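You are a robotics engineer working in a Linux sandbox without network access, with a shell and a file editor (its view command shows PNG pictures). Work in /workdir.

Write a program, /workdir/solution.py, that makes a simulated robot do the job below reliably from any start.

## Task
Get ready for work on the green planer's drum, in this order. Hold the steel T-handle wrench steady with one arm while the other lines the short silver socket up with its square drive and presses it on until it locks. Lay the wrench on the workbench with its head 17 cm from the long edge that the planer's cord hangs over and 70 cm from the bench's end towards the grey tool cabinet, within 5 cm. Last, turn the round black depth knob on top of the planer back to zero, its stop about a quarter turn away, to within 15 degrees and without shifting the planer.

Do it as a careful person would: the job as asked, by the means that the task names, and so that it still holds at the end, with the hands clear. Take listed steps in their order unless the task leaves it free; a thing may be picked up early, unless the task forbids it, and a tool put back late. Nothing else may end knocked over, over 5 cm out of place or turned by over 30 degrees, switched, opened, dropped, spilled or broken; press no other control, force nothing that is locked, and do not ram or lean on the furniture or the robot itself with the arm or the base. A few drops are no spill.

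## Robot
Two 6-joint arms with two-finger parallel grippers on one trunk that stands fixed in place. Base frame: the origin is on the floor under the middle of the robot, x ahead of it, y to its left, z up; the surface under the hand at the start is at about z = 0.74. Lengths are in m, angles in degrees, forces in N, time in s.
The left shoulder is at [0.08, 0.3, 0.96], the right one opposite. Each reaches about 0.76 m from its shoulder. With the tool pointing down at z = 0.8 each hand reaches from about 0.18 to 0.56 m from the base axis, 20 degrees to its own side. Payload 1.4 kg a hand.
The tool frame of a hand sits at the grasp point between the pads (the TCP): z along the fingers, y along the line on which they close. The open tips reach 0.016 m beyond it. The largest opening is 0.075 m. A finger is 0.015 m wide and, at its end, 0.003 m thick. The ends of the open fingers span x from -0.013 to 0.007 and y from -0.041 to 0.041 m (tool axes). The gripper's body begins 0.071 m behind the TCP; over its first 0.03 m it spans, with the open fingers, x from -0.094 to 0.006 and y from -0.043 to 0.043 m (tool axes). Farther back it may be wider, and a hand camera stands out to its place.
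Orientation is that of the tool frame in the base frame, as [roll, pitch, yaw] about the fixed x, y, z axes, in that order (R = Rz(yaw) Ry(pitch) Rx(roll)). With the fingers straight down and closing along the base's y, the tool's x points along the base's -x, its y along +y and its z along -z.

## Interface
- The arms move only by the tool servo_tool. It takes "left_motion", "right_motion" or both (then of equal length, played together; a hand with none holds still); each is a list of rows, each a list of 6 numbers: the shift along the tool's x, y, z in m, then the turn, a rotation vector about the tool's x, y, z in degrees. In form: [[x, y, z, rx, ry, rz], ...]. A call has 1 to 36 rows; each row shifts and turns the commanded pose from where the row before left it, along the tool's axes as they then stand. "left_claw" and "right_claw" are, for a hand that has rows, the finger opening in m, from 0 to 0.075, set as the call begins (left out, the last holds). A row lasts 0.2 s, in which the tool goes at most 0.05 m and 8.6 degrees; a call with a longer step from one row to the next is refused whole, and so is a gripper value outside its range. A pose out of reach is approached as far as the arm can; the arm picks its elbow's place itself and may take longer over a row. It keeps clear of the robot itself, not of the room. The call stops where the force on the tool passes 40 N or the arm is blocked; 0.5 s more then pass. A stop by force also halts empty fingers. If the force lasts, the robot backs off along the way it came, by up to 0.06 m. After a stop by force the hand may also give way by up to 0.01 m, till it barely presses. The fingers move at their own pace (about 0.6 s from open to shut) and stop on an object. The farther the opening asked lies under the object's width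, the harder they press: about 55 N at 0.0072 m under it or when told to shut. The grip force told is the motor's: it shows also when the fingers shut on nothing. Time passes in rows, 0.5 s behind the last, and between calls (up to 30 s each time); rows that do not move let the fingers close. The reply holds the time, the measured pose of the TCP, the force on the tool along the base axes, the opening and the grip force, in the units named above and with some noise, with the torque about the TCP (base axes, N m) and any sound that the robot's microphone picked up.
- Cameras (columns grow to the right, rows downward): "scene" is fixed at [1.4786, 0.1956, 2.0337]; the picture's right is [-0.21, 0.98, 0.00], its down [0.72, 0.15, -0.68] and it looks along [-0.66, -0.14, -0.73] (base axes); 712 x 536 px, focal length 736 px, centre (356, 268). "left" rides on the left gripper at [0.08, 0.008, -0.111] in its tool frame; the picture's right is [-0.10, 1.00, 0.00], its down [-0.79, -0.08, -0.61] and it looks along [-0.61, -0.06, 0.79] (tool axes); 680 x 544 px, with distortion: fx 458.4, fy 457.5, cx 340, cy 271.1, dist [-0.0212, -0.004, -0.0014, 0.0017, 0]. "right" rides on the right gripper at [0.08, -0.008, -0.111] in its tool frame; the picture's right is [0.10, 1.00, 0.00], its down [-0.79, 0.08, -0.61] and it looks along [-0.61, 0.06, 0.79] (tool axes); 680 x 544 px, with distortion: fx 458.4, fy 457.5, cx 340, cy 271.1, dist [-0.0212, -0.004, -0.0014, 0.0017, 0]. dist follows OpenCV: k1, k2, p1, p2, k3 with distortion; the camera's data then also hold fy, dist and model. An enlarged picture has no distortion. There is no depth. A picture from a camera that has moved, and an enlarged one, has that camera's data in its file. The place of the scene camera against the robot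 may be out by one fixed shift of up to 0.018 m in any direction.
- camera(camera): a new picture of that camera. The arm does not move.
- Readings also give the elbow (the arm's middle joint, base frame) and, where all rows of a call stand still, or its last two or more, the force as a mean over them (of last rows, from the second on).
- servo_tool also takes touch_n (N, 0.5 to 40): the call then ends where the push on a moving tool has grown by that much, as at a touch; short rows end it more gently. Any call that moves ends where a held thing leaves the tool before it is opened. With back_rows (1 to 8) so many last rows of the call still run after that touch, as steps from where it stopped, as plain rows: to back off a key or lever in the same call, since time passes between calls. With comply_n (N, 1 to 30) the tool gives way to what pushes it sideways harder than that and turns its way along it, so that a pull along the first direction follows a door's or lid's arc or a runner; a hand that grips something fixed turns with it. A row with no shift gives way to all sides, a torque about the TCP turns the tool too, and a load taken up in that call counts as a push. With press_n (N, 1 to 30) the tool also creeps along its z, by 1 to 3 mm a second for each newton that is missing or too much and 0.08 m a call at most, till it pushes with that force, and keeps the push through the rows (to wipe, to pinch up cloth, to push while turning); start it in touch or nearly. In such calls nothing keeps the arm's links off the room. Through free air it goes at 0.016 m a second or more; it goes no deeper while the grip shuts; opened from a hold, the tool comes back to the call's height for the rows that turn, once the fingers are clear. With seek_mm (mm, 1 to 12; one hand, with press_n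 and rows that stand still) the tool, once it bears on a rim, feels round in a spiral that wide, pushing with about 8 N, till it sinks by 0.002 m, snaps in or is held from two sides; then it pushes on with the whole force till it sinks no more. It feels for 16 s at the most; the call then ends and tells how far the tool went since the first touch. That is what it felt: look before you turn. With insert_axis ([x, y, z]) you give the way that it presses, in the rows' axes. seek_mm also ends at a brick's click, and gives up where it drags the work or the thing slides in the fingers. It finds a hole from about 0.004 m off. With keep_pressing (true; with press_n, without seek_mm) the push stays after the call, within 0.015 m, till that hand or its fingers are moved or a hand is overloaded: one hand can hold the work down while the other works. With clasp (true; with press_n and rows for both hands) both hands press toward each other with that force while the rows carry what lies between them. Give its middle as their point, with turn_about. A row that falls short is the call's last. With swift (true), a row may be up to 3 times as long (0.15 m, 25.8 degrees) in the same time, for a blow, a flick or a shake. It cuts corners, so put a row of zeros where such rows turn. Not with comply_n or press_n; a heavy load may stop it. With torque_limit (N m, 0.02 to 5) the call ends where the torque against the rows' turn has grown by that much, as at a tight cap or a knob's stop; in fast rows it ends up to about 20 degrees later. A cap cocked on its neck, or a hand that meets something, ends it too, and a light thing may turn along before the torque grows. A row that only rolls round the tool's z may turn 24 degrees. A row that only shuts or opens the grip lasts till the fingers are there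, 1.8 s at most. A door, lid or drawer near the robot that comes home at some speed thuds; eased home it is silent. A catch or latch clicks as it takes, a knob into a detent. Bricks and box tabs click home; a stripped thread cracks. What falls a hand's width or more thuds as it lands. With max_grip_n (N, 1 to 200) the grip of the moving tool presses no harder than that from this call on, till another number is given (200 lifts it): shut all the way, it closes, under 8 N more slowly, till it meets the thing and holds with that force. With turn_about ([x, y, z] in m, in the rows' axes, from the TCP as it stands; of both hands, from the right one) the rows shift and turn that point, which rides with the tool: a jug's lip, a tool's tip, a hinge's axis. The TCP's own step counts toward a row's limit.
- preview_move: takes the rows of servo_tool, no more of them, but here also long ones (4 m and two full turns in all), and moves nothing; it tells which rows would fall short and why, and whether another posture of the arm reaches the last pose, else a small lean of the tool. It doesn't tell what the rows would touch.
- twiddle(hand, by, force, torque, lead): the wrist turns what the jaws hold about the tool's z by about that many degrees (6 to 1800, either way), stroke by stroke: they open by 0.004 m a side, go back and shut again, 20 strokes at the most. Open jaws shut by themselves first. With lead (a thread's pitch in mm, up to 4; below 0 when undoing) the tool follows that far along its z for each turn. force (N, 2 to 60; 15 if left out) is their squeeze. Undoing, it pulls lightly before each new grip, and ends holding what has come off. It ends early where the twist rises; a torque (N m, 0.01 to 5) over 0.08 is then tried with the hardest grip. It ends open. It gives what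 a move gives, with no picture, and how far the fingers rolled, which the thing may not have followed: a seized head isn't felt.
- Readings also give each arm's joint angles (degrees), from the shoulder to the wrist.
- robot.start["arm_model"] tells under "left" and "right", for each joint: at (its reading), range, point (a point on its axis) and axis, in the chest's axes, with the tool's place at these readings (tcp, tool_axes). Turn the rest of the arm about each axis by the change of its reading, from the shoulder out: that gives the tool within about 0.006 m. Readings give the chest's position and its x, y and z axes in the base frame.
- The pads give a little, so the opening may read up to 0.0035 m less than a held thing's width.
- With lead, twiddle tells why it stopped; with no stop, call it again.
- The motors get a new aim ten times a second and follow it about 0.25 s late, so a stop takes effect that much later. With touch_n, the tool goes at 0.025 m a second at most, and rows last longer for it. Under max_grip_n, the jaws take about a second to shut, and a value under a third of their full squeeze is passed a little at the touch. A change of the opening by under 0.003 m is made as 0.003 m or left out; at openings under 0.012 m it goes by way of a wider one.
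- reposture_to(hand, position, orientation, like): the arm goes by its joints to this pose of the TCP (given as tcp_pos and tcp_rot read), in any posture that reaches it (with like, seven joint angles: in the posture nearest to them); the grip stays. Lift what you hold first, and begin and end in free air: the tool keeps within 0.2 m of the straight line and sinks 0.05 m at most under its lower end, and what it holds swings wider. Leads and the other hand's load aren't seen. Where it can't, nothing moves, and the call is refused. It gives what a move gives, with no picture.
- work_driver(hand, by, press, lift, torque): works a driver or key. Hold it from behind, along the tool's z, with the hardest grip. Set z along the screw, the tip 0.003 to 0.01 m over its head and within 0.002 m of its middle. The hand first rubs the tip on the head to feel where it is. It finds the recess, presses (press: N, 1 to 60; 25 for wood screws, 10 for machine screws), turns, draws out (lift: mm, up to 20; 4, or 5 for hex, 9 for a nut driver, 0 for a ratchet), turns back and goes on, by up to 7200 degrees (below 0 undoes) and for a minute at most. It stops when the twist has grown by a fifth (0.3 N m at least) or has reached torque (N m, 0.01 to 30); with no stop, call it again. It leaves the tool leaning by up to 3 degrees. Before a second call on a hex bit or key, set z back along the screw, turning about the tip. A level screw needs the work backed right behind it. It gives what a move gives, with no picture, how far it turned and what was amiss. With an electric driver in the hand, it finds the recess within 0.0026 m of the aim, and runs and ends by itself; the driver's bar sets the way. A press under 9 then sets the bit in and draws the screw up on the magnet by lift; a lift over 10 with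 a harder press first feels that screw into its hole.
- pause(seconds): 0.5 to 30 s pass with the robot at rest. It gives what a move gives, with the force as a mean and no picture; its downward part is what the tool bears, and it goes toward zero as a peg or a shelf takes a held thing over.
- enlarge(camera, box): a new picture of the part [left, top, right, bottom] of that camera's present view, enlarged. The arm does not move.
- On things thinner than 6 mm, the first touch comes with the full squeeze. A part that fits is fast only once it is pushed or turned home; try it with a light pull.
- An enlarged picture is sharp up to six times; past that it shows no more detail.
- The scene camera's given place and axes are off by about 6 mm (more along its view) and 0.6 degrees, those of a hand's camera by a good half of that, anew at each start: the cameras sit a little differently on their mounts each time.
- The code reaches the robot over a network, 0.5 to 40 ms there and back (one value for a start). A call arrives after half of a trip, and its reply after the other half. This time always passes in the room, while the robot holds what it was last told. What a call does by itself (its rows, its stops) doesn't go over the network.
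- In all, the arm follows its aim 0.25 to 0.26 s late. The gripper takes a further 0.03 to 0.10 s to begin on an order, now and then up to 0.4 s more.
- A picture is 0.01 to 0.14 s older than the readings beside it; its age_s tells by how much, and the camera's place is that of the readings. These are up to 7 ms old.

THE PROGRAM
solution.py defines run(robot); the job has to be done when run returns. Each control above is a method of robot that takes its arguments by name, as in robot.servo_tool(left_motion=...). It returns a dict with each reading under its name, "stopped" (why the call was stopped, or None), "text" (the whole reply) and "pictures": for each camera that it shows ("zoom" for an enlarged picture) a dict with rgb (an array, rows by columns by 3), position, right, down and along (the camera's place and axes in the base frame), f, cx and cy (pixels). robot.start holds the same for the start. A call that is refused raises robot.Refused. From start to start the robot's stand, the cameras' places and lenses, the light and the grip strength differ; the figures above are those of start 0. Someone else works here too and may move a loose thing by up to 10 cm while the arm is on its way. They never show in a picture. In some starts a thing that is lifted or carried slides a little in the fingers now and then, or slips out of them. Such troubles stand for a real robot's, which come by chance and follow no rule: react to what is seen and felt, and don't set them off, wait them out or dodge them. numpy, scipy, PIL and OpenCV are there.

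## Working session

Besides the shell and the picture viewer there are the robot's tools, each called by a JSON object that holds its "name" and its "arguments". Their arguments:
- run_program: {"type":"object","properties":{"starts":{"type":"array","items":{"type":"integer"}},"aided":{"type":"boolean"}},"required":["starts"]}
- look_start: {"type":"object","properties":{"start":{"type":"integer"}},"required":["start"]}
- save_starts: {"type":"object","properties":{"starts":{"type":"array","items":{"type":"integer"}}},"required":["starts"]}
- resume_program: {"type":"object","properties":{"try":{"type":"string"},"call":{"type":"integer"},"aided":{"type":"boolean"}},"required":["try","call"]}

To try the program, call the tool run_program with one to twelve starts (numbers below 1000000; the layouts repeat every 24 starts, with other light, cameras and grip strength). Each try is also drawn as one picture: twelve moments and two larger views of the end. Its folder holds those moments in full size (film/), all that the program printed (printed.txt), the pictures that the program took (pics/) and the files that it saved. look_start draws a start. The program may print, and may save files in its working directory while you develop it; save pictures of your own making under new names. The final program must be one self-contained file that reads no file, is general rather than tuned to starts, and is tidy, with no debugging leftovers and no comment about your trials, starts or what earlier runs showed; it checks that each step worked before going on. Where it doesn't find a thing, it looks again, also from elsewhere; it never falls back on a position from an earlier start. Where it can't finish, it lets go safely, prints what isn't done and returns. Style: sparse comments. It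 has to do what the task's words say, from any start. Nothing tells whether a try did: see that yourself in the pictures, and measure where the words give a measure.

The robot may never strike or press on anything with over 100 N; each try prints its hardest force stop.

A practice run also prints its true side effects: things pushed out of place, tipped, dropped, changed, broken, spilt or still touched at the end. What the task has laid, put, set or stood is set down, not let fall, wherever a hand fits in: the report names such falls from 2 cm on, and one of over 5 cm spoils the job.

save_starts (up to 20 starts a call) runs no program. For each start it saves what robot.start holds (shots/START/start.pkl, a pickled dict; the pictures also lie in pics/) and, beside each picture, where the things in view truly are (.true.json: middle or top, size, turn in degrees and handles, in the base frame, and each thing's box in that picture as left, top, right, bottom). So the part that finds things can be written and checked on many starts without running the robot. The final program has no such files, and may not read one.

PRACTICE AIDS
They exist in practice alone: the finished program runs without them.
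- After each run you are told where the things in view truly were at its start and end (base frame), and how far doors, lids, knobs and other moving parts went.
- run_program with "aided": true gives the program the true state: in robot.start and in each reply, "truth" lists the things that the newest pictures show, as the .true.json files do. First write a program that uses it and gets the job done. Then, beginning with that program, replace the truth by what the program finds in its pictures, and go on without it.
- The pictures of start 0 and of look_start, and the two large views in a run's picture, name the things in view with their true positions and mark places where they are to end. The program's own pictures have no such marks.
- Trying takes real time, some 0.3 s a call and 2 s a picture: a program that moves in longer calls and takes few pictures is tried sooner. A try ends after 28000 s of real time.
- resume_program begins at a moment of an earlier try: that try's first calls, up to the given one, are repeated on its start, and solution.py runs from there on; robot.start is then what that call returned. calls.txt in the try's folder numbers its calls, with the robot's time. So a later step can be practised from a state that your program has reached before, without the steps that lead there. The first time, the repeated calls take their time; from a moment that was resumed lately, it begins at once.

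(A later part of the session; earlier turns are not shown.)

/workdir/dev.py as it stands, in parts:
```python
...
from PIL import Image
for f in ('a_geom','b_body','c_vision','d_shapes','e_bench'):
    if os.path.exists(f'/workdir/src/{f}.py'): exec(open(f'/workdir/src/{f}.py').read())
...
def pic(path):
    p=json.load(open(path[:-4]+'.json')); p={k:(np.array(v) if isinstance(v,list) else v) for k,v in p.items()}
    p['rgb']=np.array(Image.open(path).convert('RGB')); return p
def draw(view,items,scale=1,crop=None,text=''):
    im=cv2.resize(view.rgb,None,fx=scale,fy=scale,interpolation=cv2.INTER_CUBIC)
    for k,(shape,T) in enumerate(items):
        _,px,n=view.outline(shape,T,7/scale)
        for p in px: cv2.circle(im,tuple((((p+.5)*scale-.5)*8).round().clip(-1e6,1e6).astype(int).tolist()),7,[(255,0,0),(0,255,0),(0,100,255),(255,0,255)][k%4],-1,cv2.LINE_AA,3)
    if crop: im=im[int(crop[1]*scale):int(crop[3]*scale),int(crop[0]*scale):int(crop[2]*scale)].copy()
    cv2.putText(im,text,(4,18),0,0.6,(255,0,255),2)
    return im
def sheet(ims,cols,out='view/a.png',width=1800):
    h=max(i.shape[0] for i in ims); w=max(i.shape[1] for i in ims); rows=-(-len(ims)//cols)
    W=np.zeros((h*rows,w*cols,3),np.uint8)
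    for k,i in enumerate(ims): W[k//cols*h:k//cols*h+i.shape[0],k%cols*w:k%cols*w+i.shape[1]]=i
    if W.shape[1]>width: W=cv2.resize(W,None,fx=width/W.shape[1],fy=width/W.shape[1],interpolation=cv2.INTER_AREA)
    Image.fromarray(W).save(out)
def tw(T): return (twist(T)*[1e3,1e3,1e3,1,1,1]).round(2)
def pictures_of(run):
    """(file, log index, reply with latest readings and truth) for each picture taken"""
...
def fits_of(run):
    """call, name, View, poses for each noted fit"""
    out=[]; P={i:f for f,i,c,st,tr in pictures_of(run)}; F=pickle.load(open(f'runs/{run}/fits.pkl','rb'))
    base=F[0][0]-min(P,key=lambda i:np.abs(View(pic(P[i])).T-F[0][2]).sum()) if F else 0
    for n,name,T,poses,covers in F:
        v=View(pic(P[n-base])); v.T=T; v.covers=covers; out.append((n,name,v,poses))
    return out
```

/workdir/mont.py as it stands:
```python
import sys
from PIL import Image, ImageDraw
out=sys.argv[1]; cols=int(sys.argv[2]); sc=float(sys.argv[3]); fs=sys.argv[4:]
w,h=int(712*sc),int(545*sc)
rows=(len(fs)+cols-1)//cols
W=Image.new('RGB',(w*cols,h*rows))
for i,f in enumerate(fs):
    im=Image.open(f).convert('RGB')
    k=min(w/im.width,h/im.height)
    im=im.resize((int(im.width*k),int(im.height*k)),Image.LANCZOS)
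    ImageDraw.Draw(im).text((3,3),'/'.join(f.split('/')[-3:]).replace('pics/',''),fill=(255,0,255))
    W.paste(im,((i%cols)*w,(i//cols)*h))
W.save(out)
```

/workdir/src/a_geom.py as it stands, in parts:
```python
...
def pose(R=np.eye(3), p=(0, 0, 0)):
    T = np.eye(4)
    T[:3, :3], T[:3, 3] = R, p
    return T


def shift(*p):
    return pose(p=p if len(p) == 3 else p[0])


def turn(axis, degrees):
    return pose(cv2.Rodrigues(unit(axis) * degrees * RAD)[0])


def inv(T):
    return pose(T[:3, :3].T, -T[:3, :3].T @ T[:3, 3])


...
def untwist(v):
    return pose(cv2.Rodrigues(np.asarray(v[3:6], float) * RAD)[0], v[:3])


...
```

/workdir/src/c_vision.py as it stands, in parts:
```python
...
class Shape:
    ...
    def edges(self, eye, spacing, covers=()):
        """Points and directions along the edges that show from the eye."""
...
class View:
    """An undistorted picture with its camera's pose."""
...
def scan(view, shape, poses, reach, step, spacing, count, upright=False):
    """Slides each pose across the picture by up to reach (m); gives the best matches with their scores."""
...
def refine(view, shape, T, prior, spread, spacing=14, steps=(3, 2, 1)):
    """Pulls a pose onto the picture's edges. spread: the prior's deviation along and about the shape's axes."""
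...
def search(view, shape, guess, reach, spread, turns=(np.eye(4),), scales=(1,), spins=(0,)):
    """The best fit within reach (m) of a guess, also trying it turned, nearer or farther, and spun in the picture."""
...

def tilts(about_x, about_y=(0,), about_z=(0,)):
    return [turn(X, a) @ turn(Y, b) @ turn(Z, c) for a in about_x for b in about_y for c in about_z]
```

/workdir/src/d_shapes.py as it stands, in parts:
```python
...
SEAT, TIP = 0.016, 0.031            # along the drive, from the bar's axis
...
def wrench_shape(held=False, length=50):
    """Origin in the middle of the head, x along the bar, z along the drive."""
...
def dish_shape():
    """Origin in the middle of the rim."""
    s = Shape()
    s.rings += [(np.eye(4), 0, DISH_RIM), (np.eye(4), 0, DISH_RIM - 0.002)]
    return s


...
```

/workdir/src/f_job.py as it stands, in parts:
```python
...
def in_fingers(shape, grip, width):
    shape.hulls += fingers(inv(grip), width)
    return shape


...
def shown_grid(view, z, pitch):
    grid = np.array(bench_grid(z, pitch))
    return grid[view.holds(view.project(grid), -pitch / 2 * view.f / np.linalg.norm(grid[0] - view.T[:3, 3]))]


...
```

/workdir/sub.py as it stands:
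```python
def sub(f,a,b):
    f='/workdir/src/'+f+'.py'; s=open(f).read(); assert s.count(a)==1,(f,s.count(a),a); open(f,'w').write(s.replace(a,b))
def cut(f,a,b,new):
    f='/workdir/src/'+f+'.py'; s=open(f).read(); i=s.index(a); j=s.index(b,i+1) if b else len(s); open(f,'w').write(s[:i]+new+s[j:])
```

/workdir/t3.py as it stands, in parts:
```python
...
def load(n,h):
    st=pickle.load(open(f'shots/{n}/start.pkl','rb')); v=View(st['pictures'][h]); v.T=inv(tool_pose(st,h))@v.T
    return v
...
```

{"name": "run_program", "arguments": {"starts": [32,35,37,38,39,41,42,43], "aided": true}}

```text
start 32: the program ran to its end; ended at 246 s after 119 calls; force stops 0; side effects: none; picture: runs/028_start32/film.png
truly, at the start (base frame, m): sliding t-handle middle [0.493, -0.107, 0.781], turned -45.0 degrees; workbench middle top [0.5, 0.08, 0.74], turned -90.0 degrees; planer depth knob middle [0.583, 0.272, 0.814], turned to 90.0 degrees (shut 0.0, open 240.0); ten millimetre socket middle [0.42, -0.25, 0.762], turned -90.0 degrees; try square middle [0.331, 0.434, 0.744], turned 48.0 degrees; planer front shoe middle [0.583, 0.278, 0.744], slid to 0.0007 (shut 0.0, open 0.002); electric planer middle [0.575, 0.408, 0.813], turned -89.0 degrees; t-handle bar middle [0.493, -0.104, 0.788], slid to -0.0 (shut 0.115, open -0.111); steel parts dish middle [0.5, -0.1, 0.761], turned -90.0 degrees; wax tin lid middle [0.5, -0.6, 0.767], turned -90.0 degrees; wax tin middle [0.5, -0.6, 0.755], turned -90.0 degrees; clamp bolt middle [0.648, 0.099, 0.745], turned -64.0 degrees
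truly, at the end (base frame, m): sliding t-handle middle [0.369, 0.017, 0.751], turned -10.0 degrees; workbench middle top [0.5, 0.08, 0.74], turned -90.0 degrees; planer depth knob middle [0.584, 0.272, 0.814], turned to 0.0 degrees (shut 0.0, open 240.0); try square middle [0.333, 0.435, 0.744], turned 48.0 degrees; planer drum middle [0.582, 0.34, 0.765], turned to 3.3 degrees (shut 0.0, open 360.0); electric planer middle [0.575, 0.408, 0.813], turned -89.0 degrees; planer front shoe middle [0.583, 0.277, 0.744], slid to 0.0 (shut 0.0, open 0.002); steel parts dish middle [0.5, -0.1, 0.761], turned -90.0 degrees; ten millimetre socket middle [0.374, 0.047, 0.751], turned -11.0 degrees; t-handle bar middle [0.365, 0.011, 0.751], slid to -0.0006 (shut 0.115, open -0.111); wax tin lid middle [0.5, -0.6, 0.767], turned -90.0 degrees; wax tin middle [0.5, -0.6, 0.755], turned -90.0 degrees; clamp bolt middle [0.648, 0.099, 0.745], turned -64.0 degrees
truly, parts that move: planer depth knob turns from 0 (shut) to 240 (open) degrees: 90 at the start, -0 to 90 on the way, 0 at the end; planer front shoe slides from 0 (shut) to 2 (open) mm: 0.7 at the start, 0 to 0.7 on the way, 0 at the end; t-handle bar slides from 115 (shut) to -111 (open) mm: -0 at the start, -0.6 to -0 on the way, -0.6 at the end; planer drum turns from 0 (shut) to 360 (open) degrees: 2.7 at the start, 2.7 to 3.3 on the way, 3.3 at the end

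start 35: the program ran to its end; ended at 83 s after 43 calls; force stops 0; side effects: socket is still touched; picture: runs/028_start35/film.png
truly, at the start (base frame, m): sliding t-handle middle [0.493, -0.107, 0.781], turned -45.0 degrees; workbench middle top [0.5, 0.08, 0.74], turned -90.0 degrees; planer depth knob middle [0.583, 0.272, 0.814], turned to 90.0 degrees (shut 0.0, open 240.0); ten millimetre socket middle [0.42, -0.25, 0.762], turned -90.0 degrees; try square middle [0.331, 0.434, 0.744], turned 48.0 degrees; planer front shoe middle [0.583, 0.278, 0.744], slid to 0.0007 (shut 0.0, open 0.002); electric planer middle [0.575, 0.408, 0.813], turned -89.0 degrees; t-handle bar middle [0.493, -0.104, 0.788], slid to -0.0 (shut 0.115, open -0.111); steel parts dish middle [0.5, -0.1, 0.761], turned -90.0 degrees; wax tin lid middle [0.5, -0.6, 0.767], turned -90.0 degrees; wax tin middle [0.5, -0.6, 0.755], turned -90.0 degrees; clamp bolt middle [0.648, 0.099, 0.745], turned -64.0 degrees
truly, at the end (base frame, m): sliding t-handle middle [0.493, -0.107, 0.781], turned -45.0 degrees; workbench middle top [0.5, 0.08, 0.74], turned -90.0 degrees; planer depth knob middle [0.583, 0.272, 0.814], turned to 90.0 degrees (shut 0.0, open 240.0); ten millimetre socket middle [0.392, 0.299, 0.945], turned 37.0 degrees; planer trigger middle [0.581, 0.417, 0.842], slid to -0.0 (shut 0.0, open 0.007); t-handle bar middle [0.493, -0.104, 0.788], slid to -0.0 (shut 0.115, open -0.111); try square middle [0.332, 0.434, 0.744], turned 48.0 degrees; planer drum middle [0.582, 0.34, 0.765], turned to 2.0 degrees (shut 0.0, open 360.0); electric planer middle [0.575, 0.408, 0.813], turned -89.0 degrees; steel parts dish middle [0.5, -0.1, 0.761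], turned -90.0 degrees; planer front shoe middle [0.583, 0.278, 0.744], slid to 0.0007 (shut 0.0, open 0.002); wax tin lid middle [0.5, -0.6, 0.767], turned -90.0 degrees; wax tin middle [0.5, -0.6, 0.755], turned -90.0 degrees; clamp bolt middle [0.648, 0.099, 0.745], turned -64.0 degrees
truly, parts that move: planer depth knob turns from 0 (shut) to 240 (open) degrees: 90 at the start, 90 to 90 on the way, 90 at the end; planer front shoe slides from 0 (shut) to 2 (open) mm: 0.7 at the start, 0.7 to 0.7 on the way, 0.7 at the end; t-handle bar slides from 115 (shut) to -111 (open) mm: -0 at the start, -0 to -0 on the way, -0 at the end; planer trigger slides from 0 (shut) to 7 (open) mm: -0 at the start, -0 to -0 on the way, -0 at the end; planer drum turns from 0 (shut) to 360 (open) degrees: 1.9 at the start, 1.9 to 2 on the way, 2 at the end
TROUBLE wrench the wrench was not found

start 37: the program ran to its end; ended at 98 s after 48 calls; force stops 0; side effects: t handle is still touched; socket is still touched; picture: runs/028_start37/film.png
truly, at the start (base frame, m): sliding t-handle middle [0.493, -0.107, 0.781], turned -45.0 degrees; workbench middle top [0.5, 0.08, 0.74], turned -90.0 degrees; planer depth knob middle [0.583, 0.272, 0.814], turned to 90.0 degrees (shut 0.0, open 240.0); ten millimetre socket middle [0.42, -0.25, 0.762], turned -90.0 degrees; try square middle [0.331, 0.434, 0.744], turned 48.0 degrees; planer front shoe middle [0.583, 0.278, 0.744], slid to 0.0007 (shut 0.0, open 0.002); electric planer middle [0.575, 0.408, 0.813], turned -89.0 degrees; t-handle bar middle [0.493, -0.104, 0.788], slid to -0.0 (shut 0.115, open -0.111); steel parts dish middle [0.5, -0.1, 0.761], turned -90.0 degrees; wax tin lid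 middle [0.5, -0.6, 0.767], turned -90.0 degrees; wax tin middle [0.5, -0.6, 0.755], turned -90.0 degrees; clamp bolt middle [0.648, 0.099, 0.745], turned -64.0 degrees
truly, at the end (base frame, m): sliding t-handle middle [0.478, 0.045, 0.945], turned -9.0 degrees; workbench middle top [0.5, 0.08, 0.74], turned -90.0 degrees; planer depth knob middle [0.583, 0.272, 0.814], turned to 89.9 degrees (shut 0.0, open 240.0); t-handle bar middle [0.474, 0.039, 0.945], slid to -0.0 (shut 0.115, open -0.111); ten millimetre socket middle [0.5, 0.109, 0.894], turned -167.0 degrees; clamp bolt middle [0.648, 0.099, 0.745], turned -64.0 degrees; planer front shoe middle [0.583, 0.278, 0.744], slid to 0.0007 (shut 0.0, open 0.002); steel parts dish middle [0.5, -0.1, 0.761], turned -90.0 degrees; electric planer middle [0.575, 0.408, 0.813], turned -89.0 degrees; try square middle [0.332, 0.435, 0.744], turned 48.0 degrees; clamp bolt middle [0.9, 0.06, 0.75], turned -90.0 degrees; long nail middle [0.847, -0.1, 0.743], turned -90.0 degrees
truly, parts that move: planer depth knob turns from 0 (shut) to 240 (open) degrees: 90 at the start, 89.9 to 90 on the way, 89.9 at the end; planer front shoe slides from 0 (shut) to 2 (open) mm: 0.7 at the start, 0.7 to 0.7 on the way, 0.7 at the end; t-handle bar slides from 115 (shut) to -111 (open) mm: -0 at the start, -0 to -0 on the way, -0 at the end
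TROUBLE fitted the socket's mouth was not seen

start 38: the program ran to its end; ended at 240 s after 114 calls; force stops 0; side effects: none; picture: runs/028_start38/film.png
truly, at the start (base frame, m): sliding t-handle middle [0.493, -0.107, 0.781], turned -45.0 degrees; workbench middle top [0.5, 0.08, 0.74], turned -90.0 degrees; planer depth knob middle [0.583, 0.272, 0.814], turned to 90.0 degrees (shut 0.0, open 240.0); ten millimetre socket middle [0.42, -0.25, 0.762], turned -90.0 degrees; try square middle [0.331, 0.434, 0.744], turned 48.0 degrees; planer front shoe middle [0.583, 0.278, 0.744], slid to 0.0007 (shut 0.0, open 0.002); electric planer middle [0.575, 0.408, 0.813], turned -89.0 degrees; t-handle bar middle [0.493, -0.104, 0.788], slid to -0.0 (shut 0.115, open -0.111); steel parts dish middle [0.5, -0.1, 0.761], turned -90.0 degrees; wax tin lid middle [0.5, -0.6, 0.767], turned -90.0 degrees; wax tin middle [0.5, -0.6, 0.755], turned -90.0 degrees; clamp bolt middle [0.648, 0.099, 0.745], turned -64.0 degrees
truly, at the end (base frame, m): sliding t-handle middle [0.381, 0.036, 0.751], turned -5.0 degrees; workbench middle top [0.5, 0.08, 0.74], turned -90.0 degrees; planer depth knob middle [0.583, 0.272, 0.814], turned to 0.0 degrees (shut 0.0, open 240.0); try square middle [0.333, 0.435, 0.744], turned 48.0 degrees; electric planer middle [0.575, 0.408, 0.813], turned -89.0 degrees; steel parts dish middle [0.5, -0.1, 0.761], turned -90.0 degrees; planer front shoe middle [0.583, 0.278, 0.744], slid to 0.0 (shut 0.0, open 0.002); ten millimetre socket middle [0.384, 0.066, 0.751], turned -5.0 degrees; t-handle bar middle [0.378, 0.03, 0.751], slid to -0.0004 (shut 0.115, open -0.111); wax tin lid middle [0.5, -0.6, 0.767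], turned -90.0 degrees; wax tin middle [0.5, -0.6, 0.755], turned -90.0 degrees; clamp bolt middle [0.648, 0.099, 0.745], turned -64.0 degrees
truly, parts that move: planer depth knob turns from 0 (shut) to 240 (open) degrees: 90 at the start, -0 to 90 on the way, 0 at the end; planer front shoe slides from 0 (shut) to 2 (open) mm: 0.7 at the start, 0 to 0.7 on the way, 0 at the end; t-handle bar slides from 115 (shut) to -111 (open) mm: -0 at the start, -0.4 to -0 on the way, -0.4 at the end; planer drum turns from 0 (shut) to 360 (open) degrees: 3.1 at the start, 3.1 to 3.1 on the way, 3.1 at the end

start 39: the program ran to its end; ended at 98 s after 48 calls; force stops 0; side effects: t handle is still touched; socket is still touched; picture: runs/028_start39/film.png
truly, at the start (base frame, m): sliding t-handle middle [0.493, -0.107, 0.781], turned -45.0 degrees; workbench middle top [0.5, 0.08, 0.74], turned -90.0 degrees; planer depth knob middle [0.583, 0.272, 0.814], turned to 90.0 degrees (shut 0.0, open 240.0); ten millimetre socket middle [0.42, -0.25, 0.762], turned -90.0 degrees; try square middle [0.331, 0.434, 0.744], turned 48.0 degrees; planer front shoe middle [0.583, 0.278, 0.744], slid to 0.0007 (shut 0.0, open 0.002); electric planer middle [0.575, 0.408, 0.813], turned -89.0 degrees; t-handle bar middle [0.493, -0.104, 0.788], slid to -0.0 (shut 0.115, open -0.111); steel parts dish middle [0.5, -0.1, 0.761], turned -90.0 degrees; wax tin lid middle [0.5, -0.6, 0.767], turned -90.0 degrees; wax tin middle [0.5, -0.6, 0.755], turned -90.0 degrees; clamp bolt middle [0.648, 0.099, 0.745], turned -64.0 degrees
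truly, at the end (base frame, m): sliding t-handle middle [0.474, 0.048, 0.954], turned -8.0 degrees; workbench middle top [0.5, 0.08, 0.74], turned -90.0 degrees; planer depth knob middle [0.583, 0.272, 0.814], turned to 89.9 degrees (shut 0.0, open 240.0); t-handle bar middle [0.47, 0.041, 0.954], slid to -0.0006 (shut 0.115, open -0.111); ten millimetre socket middle [0.497, 0.118, 0.904], turned 168.0 degrees; clamp bolt middle [0.648, 0.099, 0.745], turned -64.0 degrees; planer front shoe middle [0.583, 0.278, 0.744], slid to 0.0007 (shut 0.0, open 0.002); steel parts dish middle [0.5, -0.1, 0.761], turned -90.0 degrees; electric planer middle [0.575, 0.408, 0.813], turned -89.0 degrees; try square middle [0.332, 0.435, 0.744], turned 48.0 degrees; clamp bolt middle [0.9, 0.06, 0.75], turned -90.0 degrees
truly, parts that move: planer depth knob turns from 0 (shut) to 240 (open) degrees: 90 at the start, 89.9 to 90 on the way, 89.9 at the end; planer front shoe slides from 0 (shut) to 2 (open) mm: 0.7 at the start, 0.7 to 0.7 on the way, 0.7 at the end; t-handle bar slides from 115 (shut) to -111 (open) mm: -0 at the start, -0.6 to -0 on the way, -0.6 at the end
TROUBLE fitted the socket's mouth was not seen

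start 41: the program ran to its end; ended at 245 s after 118 calls; force stops 0; side effects: none; picture: runs/028_start41/film.png
truly, at the start (base frame, m): sliding t-handle middle [0.493, -0.107, 0.781], turned -45.0 degrees; workbench middle top [0.5, 0.08, 0.74], turned -90.0 degrees; planer depth knob middle [0.583, 0.272, 0.814], turned to 90.0 degrees (shut 0.0, open 240.0); ten millimetre socket middle [0.42, -0.25, 0.762], turned -90.0 degrees; try square middle [0.331, 0.434, 0.744], turned 48.0 degrees; planer front shoe middle [0.583, 0.278, 0.744], slid to 0.0007 (shut 0.0, open 0.002); t-handle bar middle [0.493, -0.104, 0.788], slid to -0.0 (shut 0.115, open -0.111); electric planer middle [0.575, 0.408, 0.813], turned -89.0 degrees; steel parts dish middle [0.5, -0.1, 0.761], turned -90.0 degrees; wax tin lid middle [0.5, -0.6, 0.767], turned -90.0 degrees; wax tin middle [0.5, -0.6, 0.755], turned -90.0 degrees; clamp bolt middle [0.648, 0.099, 0.745], turned -64.0 degrees
truly, at the end (base frame, m): sliding t-handle middle [0.377, 0.025, 0.751], turned -6.0 degrees; workbench middle top [0.5, 0.08, 0.74], turned -90.0 degrees; planer depth knob middle [0.583, 0.272, 0.814], turned to 0.0 degrees (shut 0.0, open 240.0); try square middle [0.333, 0.435, 0.744], turned 48.0 degrees; electric planer middle [0.575, 0.408, 0.813], turned -89.0 degrees; planer front shoe middle [0.583, 0.278, 0.744], slid to 0.0 (shut 0.0, open 0.002); steel parts dish middle [0.5, -0.1, 0.761], turned -90.0 degrees; ten millimetre socket middle [0.38, 0.055, 0.751], turned -6.0 degrees; t-handle bar middle [0.374, 0.019, 0.751], slid to -0.0005 (shut 0.115, open -0.111); wax tin lid middle [0.5, -0.6, 0.767], turned -90.0 degrees; wax tin middle [0.5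, -0.6, 0.755], turned -90.0 degrees; clamp bolt middle [0.648, 0.099, 0.745], turned -64.0 degrees
truly, parts that move: planer depth knob turns from 0 (shut) to 240 (open) degrees: 90 at the start, -0 to 90 on the way, 0 at the end; planer front shoe slides from 0 (shut) to 2 (open) mm: 0.7 at the start, 0 to 0.7 on the way, 0 at the end; t-handle bar slides from 115 (shut) to -111 (open) mm: -0 at the start, -0.6 to -0 on the way, -0.5 at the end; planer drum turns from 0 (shut) to 360 (open) degrees: 2.7 at the start, 2.7 to 3.1 on the way, 3.1 at the end

start 42: the program ran to its end; ended at 109 s after 54 calls; force stops 0; side effects: t handle is still touched; socket is still touched; picture: runs/028_start42/film.png
truly, at the start (base frame, m): sliding t-handle middle [0.493, -0.107, 0.781], turned -45.0 degrees; workbench middle top [0.5, 0.08, 0.74], turned -90.0 degrees; planer depth knob middle [0.583, 0.272, 0.814], turned to 90.0 degrees (shut 0.0, open 240.0); ten millimetre socket middle [0.42, -0.25, 0.762], turned -90.0 degrees; try square middle [0.331, 0.434, 0.744], turned 48.0 degrees; planer front shoe middle [0.583, 0.278, 0.744], slid to 0.0007 (shut 0.0, open 0.002); t-handle bar middle [0.493, -0.104, 0.788], slid to -0.0 (shut 0.115, open -0.111); electric planer middle [0.575, 0.408, 0.813], turned -89.0 degrees; steel parts dish middle [0.5, -0.1, 0.761], turned -90.0 degrees; wax tin lid middle [0.5, -0.6, 0.767], turned -90.0 degrees; wax tin middle [0.5, -0.6, 0.755], turned -90.0 degrees; clamp bolt middle [0.648, 0.099, 0.745], turned -64.0 degrees
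truly, at the end (base frame, m): sliding t-handle middle [0.471, 0.05, 0.957], turned -8.0 degrees; workbench middle top [0.5, 0.08, 0.74], turned -90.0 degrees; planer depth knob middle [0.583, 0.272, 0.814], turned to 89.9 degrees (shut 0.0, open 240.0); t-handle bar middle [0.468, 0.044, 0.957], slid to -0.0006 (shut 0.115, open -0.111); ten millimetre socket middle [0.49, 0.118, 0.905], turned -21.0 degrees; clamp bolt middle [0.648, 0.099, 0.745], turned -64.0 degrees; planer front shoe middle [0.583, 0.278, 0.744], slid to 0.0007 (shut 0.0, open 0.002); steel parts dish middle [0.5, -0.1, 0.761], turned -90.0 degrees; electric planer middle [0.575, 0.408, 0.813], turned -89.0 degrees; try square middle [0.332, 0.435, 0.744], turned 48.0 degrees; clamp bolt middle [0.9, 0.06, 0.75], turned -90.0 degrees
truly, parts that move: planer depth knob turns from 0 (shut) to 240 (open) degrees: 90 at the start, 89.9 to 90 on the way, 89.9 at the end; planer front shoe slides from 0 (shut) to 2 (open) mm: 0.7 at the start, 0.7 to 0.7 on the way, 0.7 at the end; t-handle bar slides from 115 (shut) to -111 (open) mm: -0 at the start, -0.6 to -0 on the way, -0.6 at the end
TROUBLE fitted the socket's mouth was not seen

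start 43: the program ran to its end; ended at 190 s after 90 calls; force stops 0; side effects: t handle is still touched; socket is still touched; picture: runs/028_start43/film.png
truly, at the start (base frame, m): sliding t-handle middle [0.493, -0.107, 0.781], turned -45.0 degrees; workbench middle top [0.5, 0.08, 0.74], turned -90.0 degrees; planer depth knob middle [0.583, 0.272, 0.814], turned to 90.0 degrees (shut 0.0, open 240.0); ten millimetre socket middle [0.42, -0.25, 0.762], turned -90.0 degrees; try square middle [0.331, 0.434, 0.744], turned 48.0 degrees; planer front shoe middle [0.583, 0.278, 0.744], slid to 0.0007 (shut 0.0, open 0.002); electric planer middle [0.575, 0.408, 0.813], turned -89.0 degrees; t-handle bar middle [0.493, -0.104, 0.788], slid to -0.0 (shut 0.115, open -0.111); steel parts dish middle [0.5, -0.1, 0.761], turned -90.0 degrees; wax tin lid middle [0.5, -0.6, 0.767], turned -90.0 degrees; wax tin middle [0.5, -0.6, 0.755], turned -90.0 degrees; clamp bolt middle [0.648, 0.099, 0.745], turned -64.0 degrees
truly, at the end (base frame, m): sliding t-handle middle [0.482, 0.042, 0.948], turned -57.0 degrees; workbench middle top [0.5, 0.08, 0.74], turned -90.0 degrees; planer depth knob middle [0.583, 0.272, 0.814], turned to 89.9 degrees (shut 0.0, open 240.0); ten millimetre socket middle [0.502, 0.089, 0.928], turned -135.0 degrees; t-handle bar middle [0.49, 0.017, 0.955], slid to 0.0293 (shut 0.115, open -0.111); clamp bolt middle [0.648, 0.099, 0.745], turned -64.0 degrees; steel parts dish middle [0.5, -0.1, 0.761], turned -90.0 degrees; planer front shoe middle [0.583, 0.278, 0.744], slid to 0.0007 (shut 0.0, open 0.002); electric planer middle [0.575, 0.408, 0.813], turned -89.0 degrees; try square middle [0.332, 0.435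, 0.744], turned 48.0 degrees; clamp bolt middle [0.9, 0.06, 0.75], turned -90.0 degrees; long nail middle [0.847, -0.1, 0.743], turned -90.0 degrees
truly, parts that move: planer depth knob turns from 0 (shut) to 240 (open) degrees: 90 at the start, 89.9 to 90 on the way, 89.9 at the end; planer front shoe slides from 0 (shut) to 2 (open) mm: 0.7 at the start, 0.7 to 0.7 on the way, 0.7 at the end; t-handle bar slides from 115 (shut) to -111 (open) mm: -0 at the start, -0.2 to 29.4 on the way, 29.3 at the end
TROUBLE fitted socket and drive were not seen together
```

```bash
cd /workdir; f(){ sed -e 's/  */ /g' -e 's/\[ /[/g' | cut -c1-175; }; grep "find wrench" runs/028_start35/notes.txt | head -4 | f; for s in 37 39 42; do grep "sight\|peek" runs/028_start$s/notes.txt | f; done; echo; grep "sight\|peek\|caught\|steer" runs/028_start43/notes.txt | sed -e 's/ S \[.*//' | f; python mont.py view/a.png 4 0.7 $(ls runs/028_start37/fit*.jpg | tail -2) $(ls runs/028_start39/fit*.jpg | tail -2) $(ls runs/028_start42/fit*.jpg | tail -2) $(ls runs/028_start43/fit*.jpg | sed -n '8p;10p')
```

```text
 34 65.1 find wrench 0.39 0.33 [0.299 -0.157 0.789] (89.88 150.00)
 34 65.1 find wrench 0.39 0.29 [0.24 -0.208 0.788] (89.95 320.00)
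 34 65.1 find wrench 0.39 0.33 [0.298 -0.157 0.788] (90.03 150.00)
 35 65.1 find wrench 0.46 0.24 [0.681 0.581 0.787] (-133.97 210.00)
 44 92.3 sight 0.50 0.55 read [1.6 30.5 27.9 -0.6 0.1 0.5] seen [14.1 51.3 39. -7.4 2.4 0.5] S [-0.4 0.2 1.9 -0.2 2.2 0. ]
 46 95.4 peek 0.54 0.21 0.32 0.21 off 11.59 roll -35.12 W [-0.3 -0.5 1.7 0.6 -1.9 0.1] link [-19.6 -13.2 -19.2 -2.3 0.8 -1.5]
 44 91.8 sight 0.53 0.52 read [1.4 30.3 28.1 -0.1 -0.1 0.4] seen [6.3 59.7 55. -2.2 3.9 0.4] S [-4.4 1. 2. 0.3 4.9 0. ]
 46 95.1 peek 0.53 0.20 0.35 0.26 off 0.24 roll -23.16 W [-0.1 -0.3 0.4 -0.1 1.2 -0.1] link [-10.4 -52.4 -6.3 -5.2 -1.7 -2.1]
 50 103.1 sight 0.56 0.52 read [-2.1 30.4 27.8 -0. 0.3 -0.6] seen [6. 61.5 43.9 0.1 1.7 -0.6] S [-1.4 0.9 0.9 0.2 -0.8 0. ]
 52 106.1 peek 0.53 0.26 0.34 0.27 off 1.95 roll -27.55 W [-1.3 -0.1 -0.3 0.2 1.1 0.3] link [-14.7 -42.2 -3.9 2.5 2.2 -0.6]

 45 94.2 sight 0.55 0.59 read [1.3 29.6 27.7 -0.2 0. 0.4] seen [18.4 57.2 34.9 -1. 4.1 0.4]
 47 97.2 peek 0.66 0.40 0.53 0.42 off -4.90 roll -21.58 W [-2.1 -0.4 -1.4 -0.1 1. 1.8] link [-13.2 -17.2 10.1 1.8 -3.5 -0.4]
 49 101.3 sight 0.30 0.58 read [0.6 -2.5 13.2 0.1 -0.1 0.3] seen [15. 2.9 30.7 -1.9 3.1 0.3]
 52 106.5 sight 0.41 0.59 read [4. -6.7 5.8 8.9 9.1 0.1] seen [-6.6 -14.5 6.1 10.1 8. 0.2]
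 54 109.4 sight 0.41 0.59 read [4.1 -5.1 5.2 9.4 9. 0.2] seen [-0.4 -5.5 6.1 11.5 7.7 0.2]
 56 112.0 sight 0.41 0.57 read [3.2 -4.4 6.4 9.3 9. 0.1] seen [8.7 -3.1 11.7 11.7 5.6 0.1]
 57 117.8 steer [-28.4 45.5 -18. 9.4 4.5 -5.2] [-4.3, 0.2, 0.1] [0.2, 0.4, -2.2] 
 58 122.2 steer [-8.2 24.2 -40.2 2.3 -4.9 -2.3] [4.6, -0.8, 0.9] [-2.1, -0.6, -6.2] 
 58 122.2 caught (1 -1) [-8.208 24.204 -40.239 2.348 -4.919 -2.317]
 59 125.6 steer [-1.5 9.8 16.8 -0.2 -0.1 -1.2] [-3.9, -1.4, -0.8] [-1.2, 0.6, -8.3] 
 60 125.6 sight 0.47 0.56 read [-1.5 9.8 16.8 -0.2 -0.1 -1.2] seen [-12.4 24. 16.1 1.3 -1.2 -1.2]
 63 130.6 sight 0.40 0.61 read [-4.1 -6.6 4.8 9. -9. -0.1] seen [-14. -10.4 5.6 3.8 -8.2 -0.1]
 65 133.4 sight 0.51 0.55 read [-4.9 -6.9 4.9 8.7 -8.9 -0.3] seen [-5. -7.6 1.9 5.4 -8.1 -0.3]
 67 135.9 sight 0.54 0.61 read [-4.2 -6. 4.8 8.6 -9. 0.1] seen [-7.4 -8.2 3.3 10.6 -8.5 0.1]
 68 141.8 steer [17.6 21.6 -10.3 9.6 -8. -1. ] [2.6, 0.3, 0.2] [-2.3, -1.2, 0.7] 
 69 146.1 steer [14.3 3. -23.7 1. -0.6 1.8] [3.1, 3.7, -0.1] [2.1, -4.2, -4.3] 
 69 146.1 caught (-1 -1) [14.324 2.991 -23.731 1.013 -0.574 1.844]
 70 149.5 steer [5.7 -6. 15.1 0.7 0.7 1.4] [-2.7, -0.1, 0.6] [1.6, 0.6, -5.6] 
 71 149.5 sight 0.55 0.52 read [5.7 -6. 15.1 0.7 0.7 1.4] seen [12.1 -12.3 13.4 2.7 2.7 1.4]
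 73 152.6 sight 0.48 0.61 read [4.9 3.1 6.3 -9. 9.2 -0.1] seen [13.9 7.3 9.7 -12.6 9. -0.1]
 77 159.4 sight 0.52 0.46 read [4.4 0.9 5.3 -9. 8.8 0. ] seen [3.2 3.1 5.8 -13.7 9. 0. ]
 78 165.2 steer [-20.5 -23.9 -23. -7. 4. 1.7] [-5.1, 0.8, -1.1] [1.4, 0.0, -2.9] 
 79 169.6 steer [-10.5 -3.2 -38.9 0.4 -5.2 -0.2] [5.1, -0.2, -1.1] [-1.0, -0.6, -3.9] 
 79 169.6 caught (1 1) [-10.467 -3.189 -38.946 0.419 -5.199 -0.2 ]
 80 171.7 steer [-15.8 1. -58.1 1.2 -7. -0.1] [5.7, 10.2, -5.7] [-4.1, -11.5, 0.3] 
 81 174.1 steer [-18.6 -0.6 -63.3 -0.4 -8.6 -0.3] [5.8, 13.6, -4.6] [-3.7, -13.6, 1.6] 
 82 176.4 steer [-27.7 6.4 -103.5 1.1 -15.5 -1.4] [9.4, 9.7, -4.0] [-5.2, -10.5, -0.3] 
 83 178.7 steer [-27. 6.7 -123.2 2.8 -19.2 -0.8] [10.3, 10.6, -3.9] [-4.7, -10.6, -1.1] 
 84 180.9 steer [-24.4 7. -25.5 0.7 -4.4 -2.5] [1.0, -2.0, -0.4] [-0.3, 1.4, -2.3] 
 85 182.6 steer [-1.4 -5.4 -1.8 -0.3 2.9 -1.3] [-3.3, -1.9, -1.2] [0.4, 0.9, -3.2] 
 86 184.3 steer [-7.3 -3. -28.3 0.2 -1.1 -0.9] [2.5, 0.0, -2.3] [-1.2, -1.1, -2.3] 
 87 187.7 steer [-8.3 0.1 10.5 0.5 -1.6 -0.9] [-4.4, -1.0, -0.6] [-0.5, -2.7, -2.0] 
 88 187.7 sight 0.11 0.60 read [-8.3 0.1 10.5 0.5 -1.6 -0.9] seen [-19.3 -1. 16.3 -1.7 -5.9 -0.9]
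```

View /workdir/view/a.png

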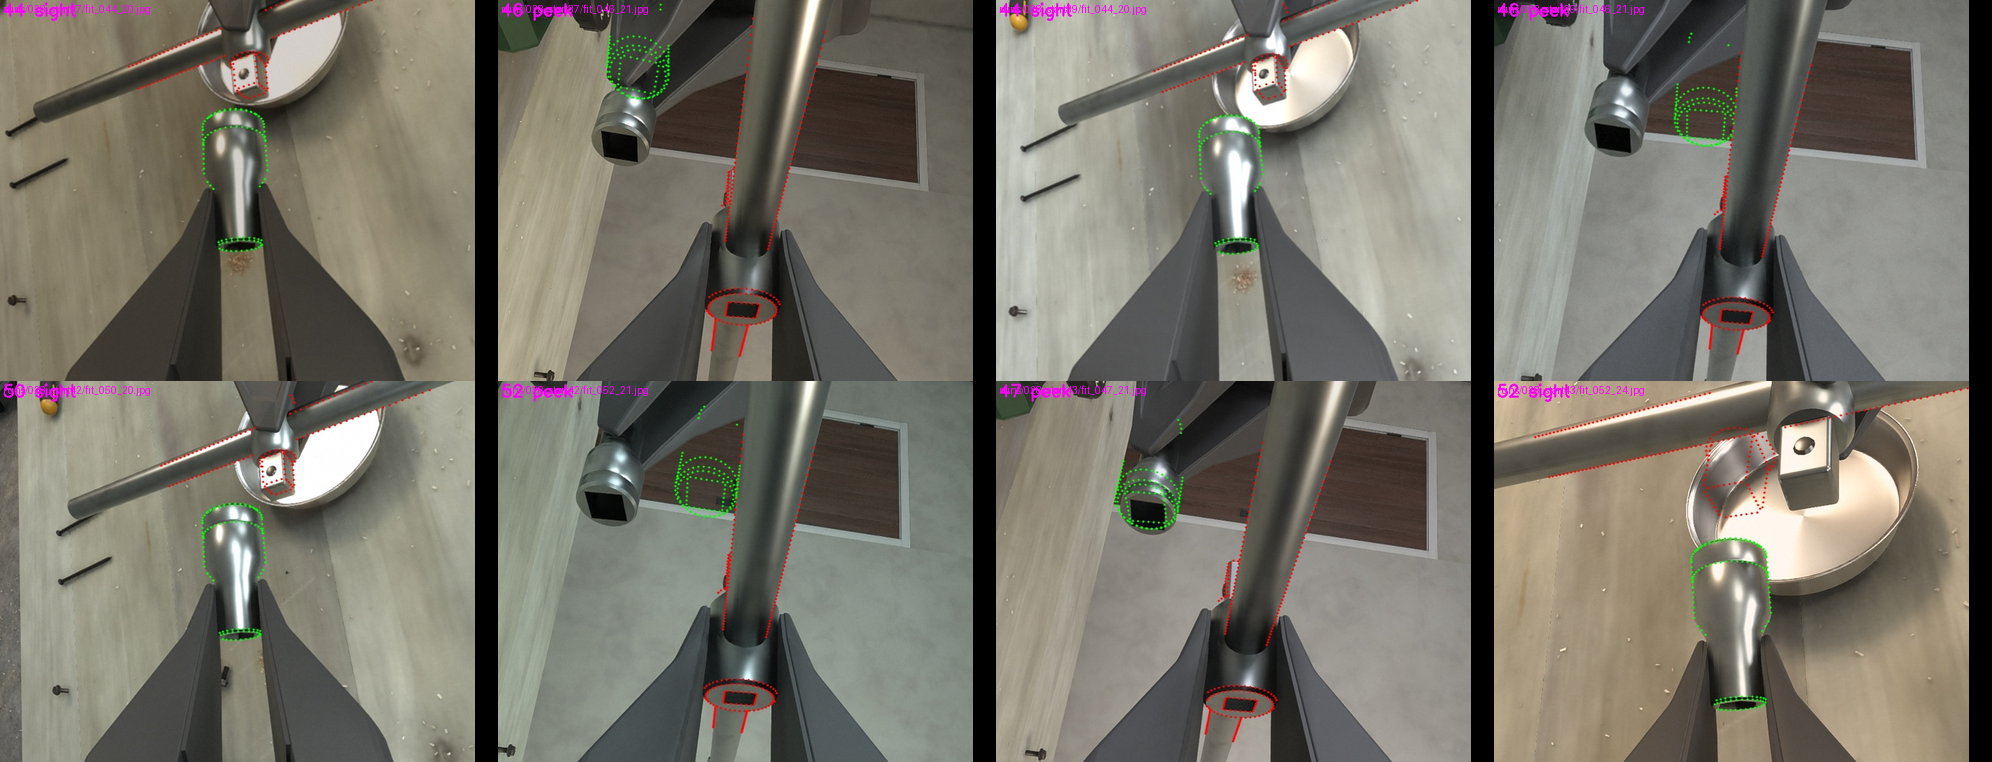

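```bash
cd /workdir; export OMP_NUM_THREADS=1; python - <<'E'
exec(open('dev.py').read()); exec(open('src/f_job.py').read())
L=[]
for r in sorted(glob.glob('runs/02[3678]_*/state_fitted.pkl')):
    s=pickle.load(open(r,'rb')); D=shift(0,0,TIP+.04); L.append(tw(inv(D)@inv(s['link'])@D))
L=np.array(L); print(len(L),L.mean(0),L.std(0),L.min(0),L.max(0))
P=pictures_of('028_start35'); P=[p for p in P if p[1]>=32][:4]
ims=[]
for f,i,c,st,tr in P:
    v=View(pic(f)); ims.append(draw(v,[(dish_shape(),shift(.5,-.1,.782))],text=str(i)))
    if i==P[0][1]:
        print([(round(s,2),T[:3,3]) for s,T in scan(v, dish_shape(), map(shift, shown_grid(v, .782, 0.15)), 0.085, 1, 4, 3, True)])
sheet(ims[:3],3)
E
grep -c "find wrench" runs/028_start35/notes.txt; grep "find wrench" runs/028_start35/notes.txt | awk '{print $1,$5,$6,$7,$8,$9,$10,$11,$12}' | sort -k3 -n -r | head -4
```

```text
19 [ 3.66  7.23  1.83 -0.45  0.08 -0.07] [10.63 10.2   5.52  1.62  2.09  3.94] [-14.71 -18.08  -8.94  -3.    -3.36  -7.45] [23.54 22.6  16.18  3.61  5.24  6.8 ]
[(np.float64(0.42), array([ 0.5 , -0.13,  0.78])), (np.float64(0.36), array([0.45, 0.59, 0.78])), (np.float64(0.29), array([0.45, 0.58, 0.78]))]
24
41 0.42 0.35 [0.428 0.298 0.788] (-133.91 210.00) 
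34 0.39 0.33 [ 0.299 -0.157 0.789] (89.88 150.00)
34 0.39 0.33 [ 0.298 -0.157 0.788] (90.03 150.00)
40 0.38 0.30 [0.389 0.254 0.789] (-133.84 210.00) 
```

View /workdir/view/a.png

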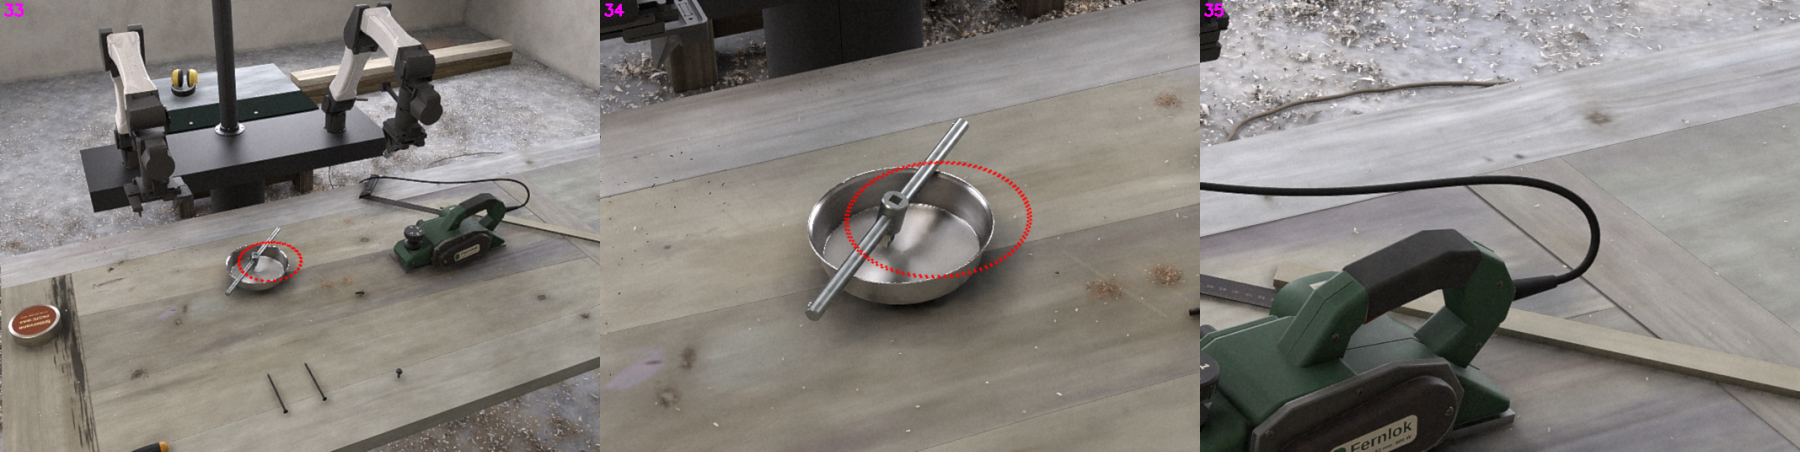

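```bash
cd /workdir; export OMP_NUM_THREADS=1; nproc; cat > u1.py <<'E'
exec(open('dev.py').read()); exec(open('src/f_job.py').read())
from multiprocessing import Pool
def one(r):
    out=[]; rng=np.random.default_rng(len(r)+int(r[9:]))
    s=pickle.load(open(f'runs/{r}/state_fitted.pkl','rb'))
    mk=lambda L:in_fingers(wrench_shape(held=True,length=L),s['held']['right'],.0208)
    long,short=mk(75),mk(20)
    F=[f for f in fits_of(r) if f[1]=='sight']
    for n,name,v,(W,S) in F:
        if (inv(W)@S)[1,3]>.02 or (inv(W)@S)[2,3]>.06: continue
        G=W@untwist(np.r_[rng.uniform(-1,1,3)*[.014,.006,.010],rng.normal(0,2.5,3)])
        reach=.02
        a=search(v,short,G,reach,[.005]*3+[3,3,3],scales=(.96,1,1.04),spins=np.arange(-8,9,2))
        b=refine(v,long,a.T,pose(G[:3,:3],a.T[:3,3]),[.004]*3+[3,3,3],12,(4,2,1))
        B=W@shift(.016,0,0); c=refine(v,short,B,B,[.002]*3+[2,2,2],12,(2,1))
        d=refine(v,short,b.T,b.T,[1e-4]*3+[.1]*3,12,(1,))
        out.append(np.r_[int(r[:3]),int(r[9:]),n,a.score,b.score,d.score,c.score,tw(inv(W@shift(0,0,TIP))@b.T@shift(0,0,TIP))])
    return out
runs=[r.split('/')[1] for r in sorted(glob.glob('runs/02[3678]_*/state_fitted.pkl'))]
with Pool(4) as p: R=np.array(sum(p.map(one,runs),[]))
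print(len(R)); print('pct',np.percentile(R[:,3:7],[0,5,50,100],axis=0)); print('sd',R[:,7:].std(0),'mean',R[:,7:].mean(0))
print(R[np.abs(R[:,7:10]).max(1)>2.5])
E
time python u1.py
```

```text
1
62
pct [[0.37 0.54 0.39 0.11]
 [0.47 0.57 0.44 0.12]
 [0.54 0.71 0.61 0.17]
 [0.59 0.77 0.71 0.33]]
sd [1.04 1.39 1.41 0.3  1.22 1.04] mean [ 0.13  0.26  0.31 -0.03 -0.23  0.19]
[[23.   29.   47.    0.52  0.54  0.39  0.17  1.25  2.54  2.19 -0.6  -1.37  1.41]
 [23.   29.   49.    0.5   0.72  0.62  0.19  5.95  5.96  5.94 -0.7   4.87 -4.5 ]
 [23.   29.   53.    0.51  0.57  0.44  0.22  2.7   3.6   3.65 -0.69 -1.4   1.28]
 [27.   24.   50.    0.59  0.65  0.52  0.18  0.04  2.36  2.98 -0.3  -3.48  2.56]
 [27.   24.   52.    0.56  0.66  0.53  0.12 -0.1   2.1   2.77 -0.41 -3.18  2.15]
 [28.   41.   50.    0.51  0.55  0.42  0.13 -4.38 -6.72 -6.49  0.87 -3.35  3.28]]
real	0m18.955s
user	0m34.935s
sys	0m1.021s
```

```bash
cd /workdir; export OMP_NUM_THREADS=1; python - <<'E'
s=open('u1.py').read()
s=s.replace("b=refine(v,long,a.T,pose(G[:3,:3],a.T[:3,3]),[.004]*3+[3,3,3],12,(4,2,1))","b=search(v,long,pose(G[:3,:3],a.T[:3,3]),.003,[.004]*3+[3,3,3],scales=np.linspace(.95,1.05,5),spins=np.arange(-9,10,1.5)); b=refine(v,long,b.T,pose(G[:3,:3],b.T[:3,3]),[.004]*3+[4,4,4],12,(2,1))")
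open('u1.py','w').write(s)
E
time python u1.py
```

```text
62
pct [[0.37 0.57 0.41 0.11]
 [0.47 0.61 0.5  0.12]
 [0.54 0.71 0.61 0.17]
 [0.59 0.78 0.71 0.33]]
sd [1.31 1.51 1.55 0.21 1.32 1.19] mean [ 0.19  0.11  0.13  0.01  0.17 -0.15]
[[23.   24.   47.    0.56  0.57  0.44  0.26 -3.09 -6.27 -6.22  0.4  -3.86  3.86]
 [23.   29.   49.    0.5   0.73  0.62  0.19  5.94  5.94  5.92 -0.71  4.98 -4.59]
 [23.   29.   51.    0.48  0.75  0.64  0.22  5.45  5.12  5.39 -0.63  5.53 -4.83]
 [23.   29.   53.    0.51  0.75  0.65  0.22  5.77  5.95  6.24 -0.75  5.12 -4.46]]
real	0m36.255s
user	1m9.616s
sys	0m0.837s
```

```bash
cd /workdir; export OMP_NUM_THREADS=1; cat > /tmp/e5.py <<'E'
exec(open('/workdir/sub.py').read())
sub('c_vision','''def tilts(''','''def polish(view, shape, T, guess, spread):
    """Tries a bar's fit nearer, farther and leaning in depth, since the shine on steel makes false edges."""
    eye, ray = view.T[:3, 3], T[:3, 3] - view.T[:3, 3]
    starts = [shift(eye + s * ray) @ turn(np.cross(ray, T[:3, 0]), a) @ pose(T[:3, :3]) for s in (0.95, 1, 1.05) for a in (-5, 0, 5)]
    return max((refine(view, shape, U, pose(guess[:3, :3], U[:3, 3]), spread, 12, (4, 2, 1)) for U in starts), key=lambda f: f.score)


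def tilts(''')
E
python /tmp/e5.py; python - <<'E'
s=open('u1.py').read()
i=s.index('b=search(v,long'); j=s.index('\n',i)
s=s[:i]+"b=polish(v,long,a.T,G,[.004]*3+[4,4,4])"+s[j:]
open('u1.py','w').write(s)
E
time python u1.py
```

```text
62
pct [[0.37 0.65 0.49 0.11]
 [0.47 0.68 0.54 0.12]
 [0.54 0.72 0.62 0.17]
 [0.59 0.78 0.71 0.33]]
sd [1.55 1.87 2.02 0.26 1.56 1.36] mean [ 0.52  0.67  0.78 -0.02  0.39 -0.34]
[[23.   29.   47.    0.52  0.71  0.64  0.17  6.64  9.15  8.23 -1.33  4.47 -4.49]
 [23.   29.   49.    0.5   0.73  0.62  0.19  5.93  5.93  5.91 -0.7   4.98 -4.59]
 [23.   29.   51.    0.48  0.74  0.64  0.22  5.46  5.14  5.4  -0.63  5.49 -4.79]
 [23.   29.   53.    0.51  0.75  0.65  0.22  5.75  5.91  6.21 -0.74  5.12 -4.45]
 [23.   29.   59.    0.55  0.72  0.65  0.18  2.67  4.41  6.14  0.34  2.83 -2.16]
 [23.   29.   63.    0.56  0.7   0.66  0.18  2.81  3.61  4.94  0.06  3.93 -2.95]
 [27.   24.   52.    0.56  0.68  0.69  0.12  2.3   4.83  6.9  -0.19  1.22 -0.86]]
real	0m26.867s
user	0m50.795s
sys	0m1.040s
```

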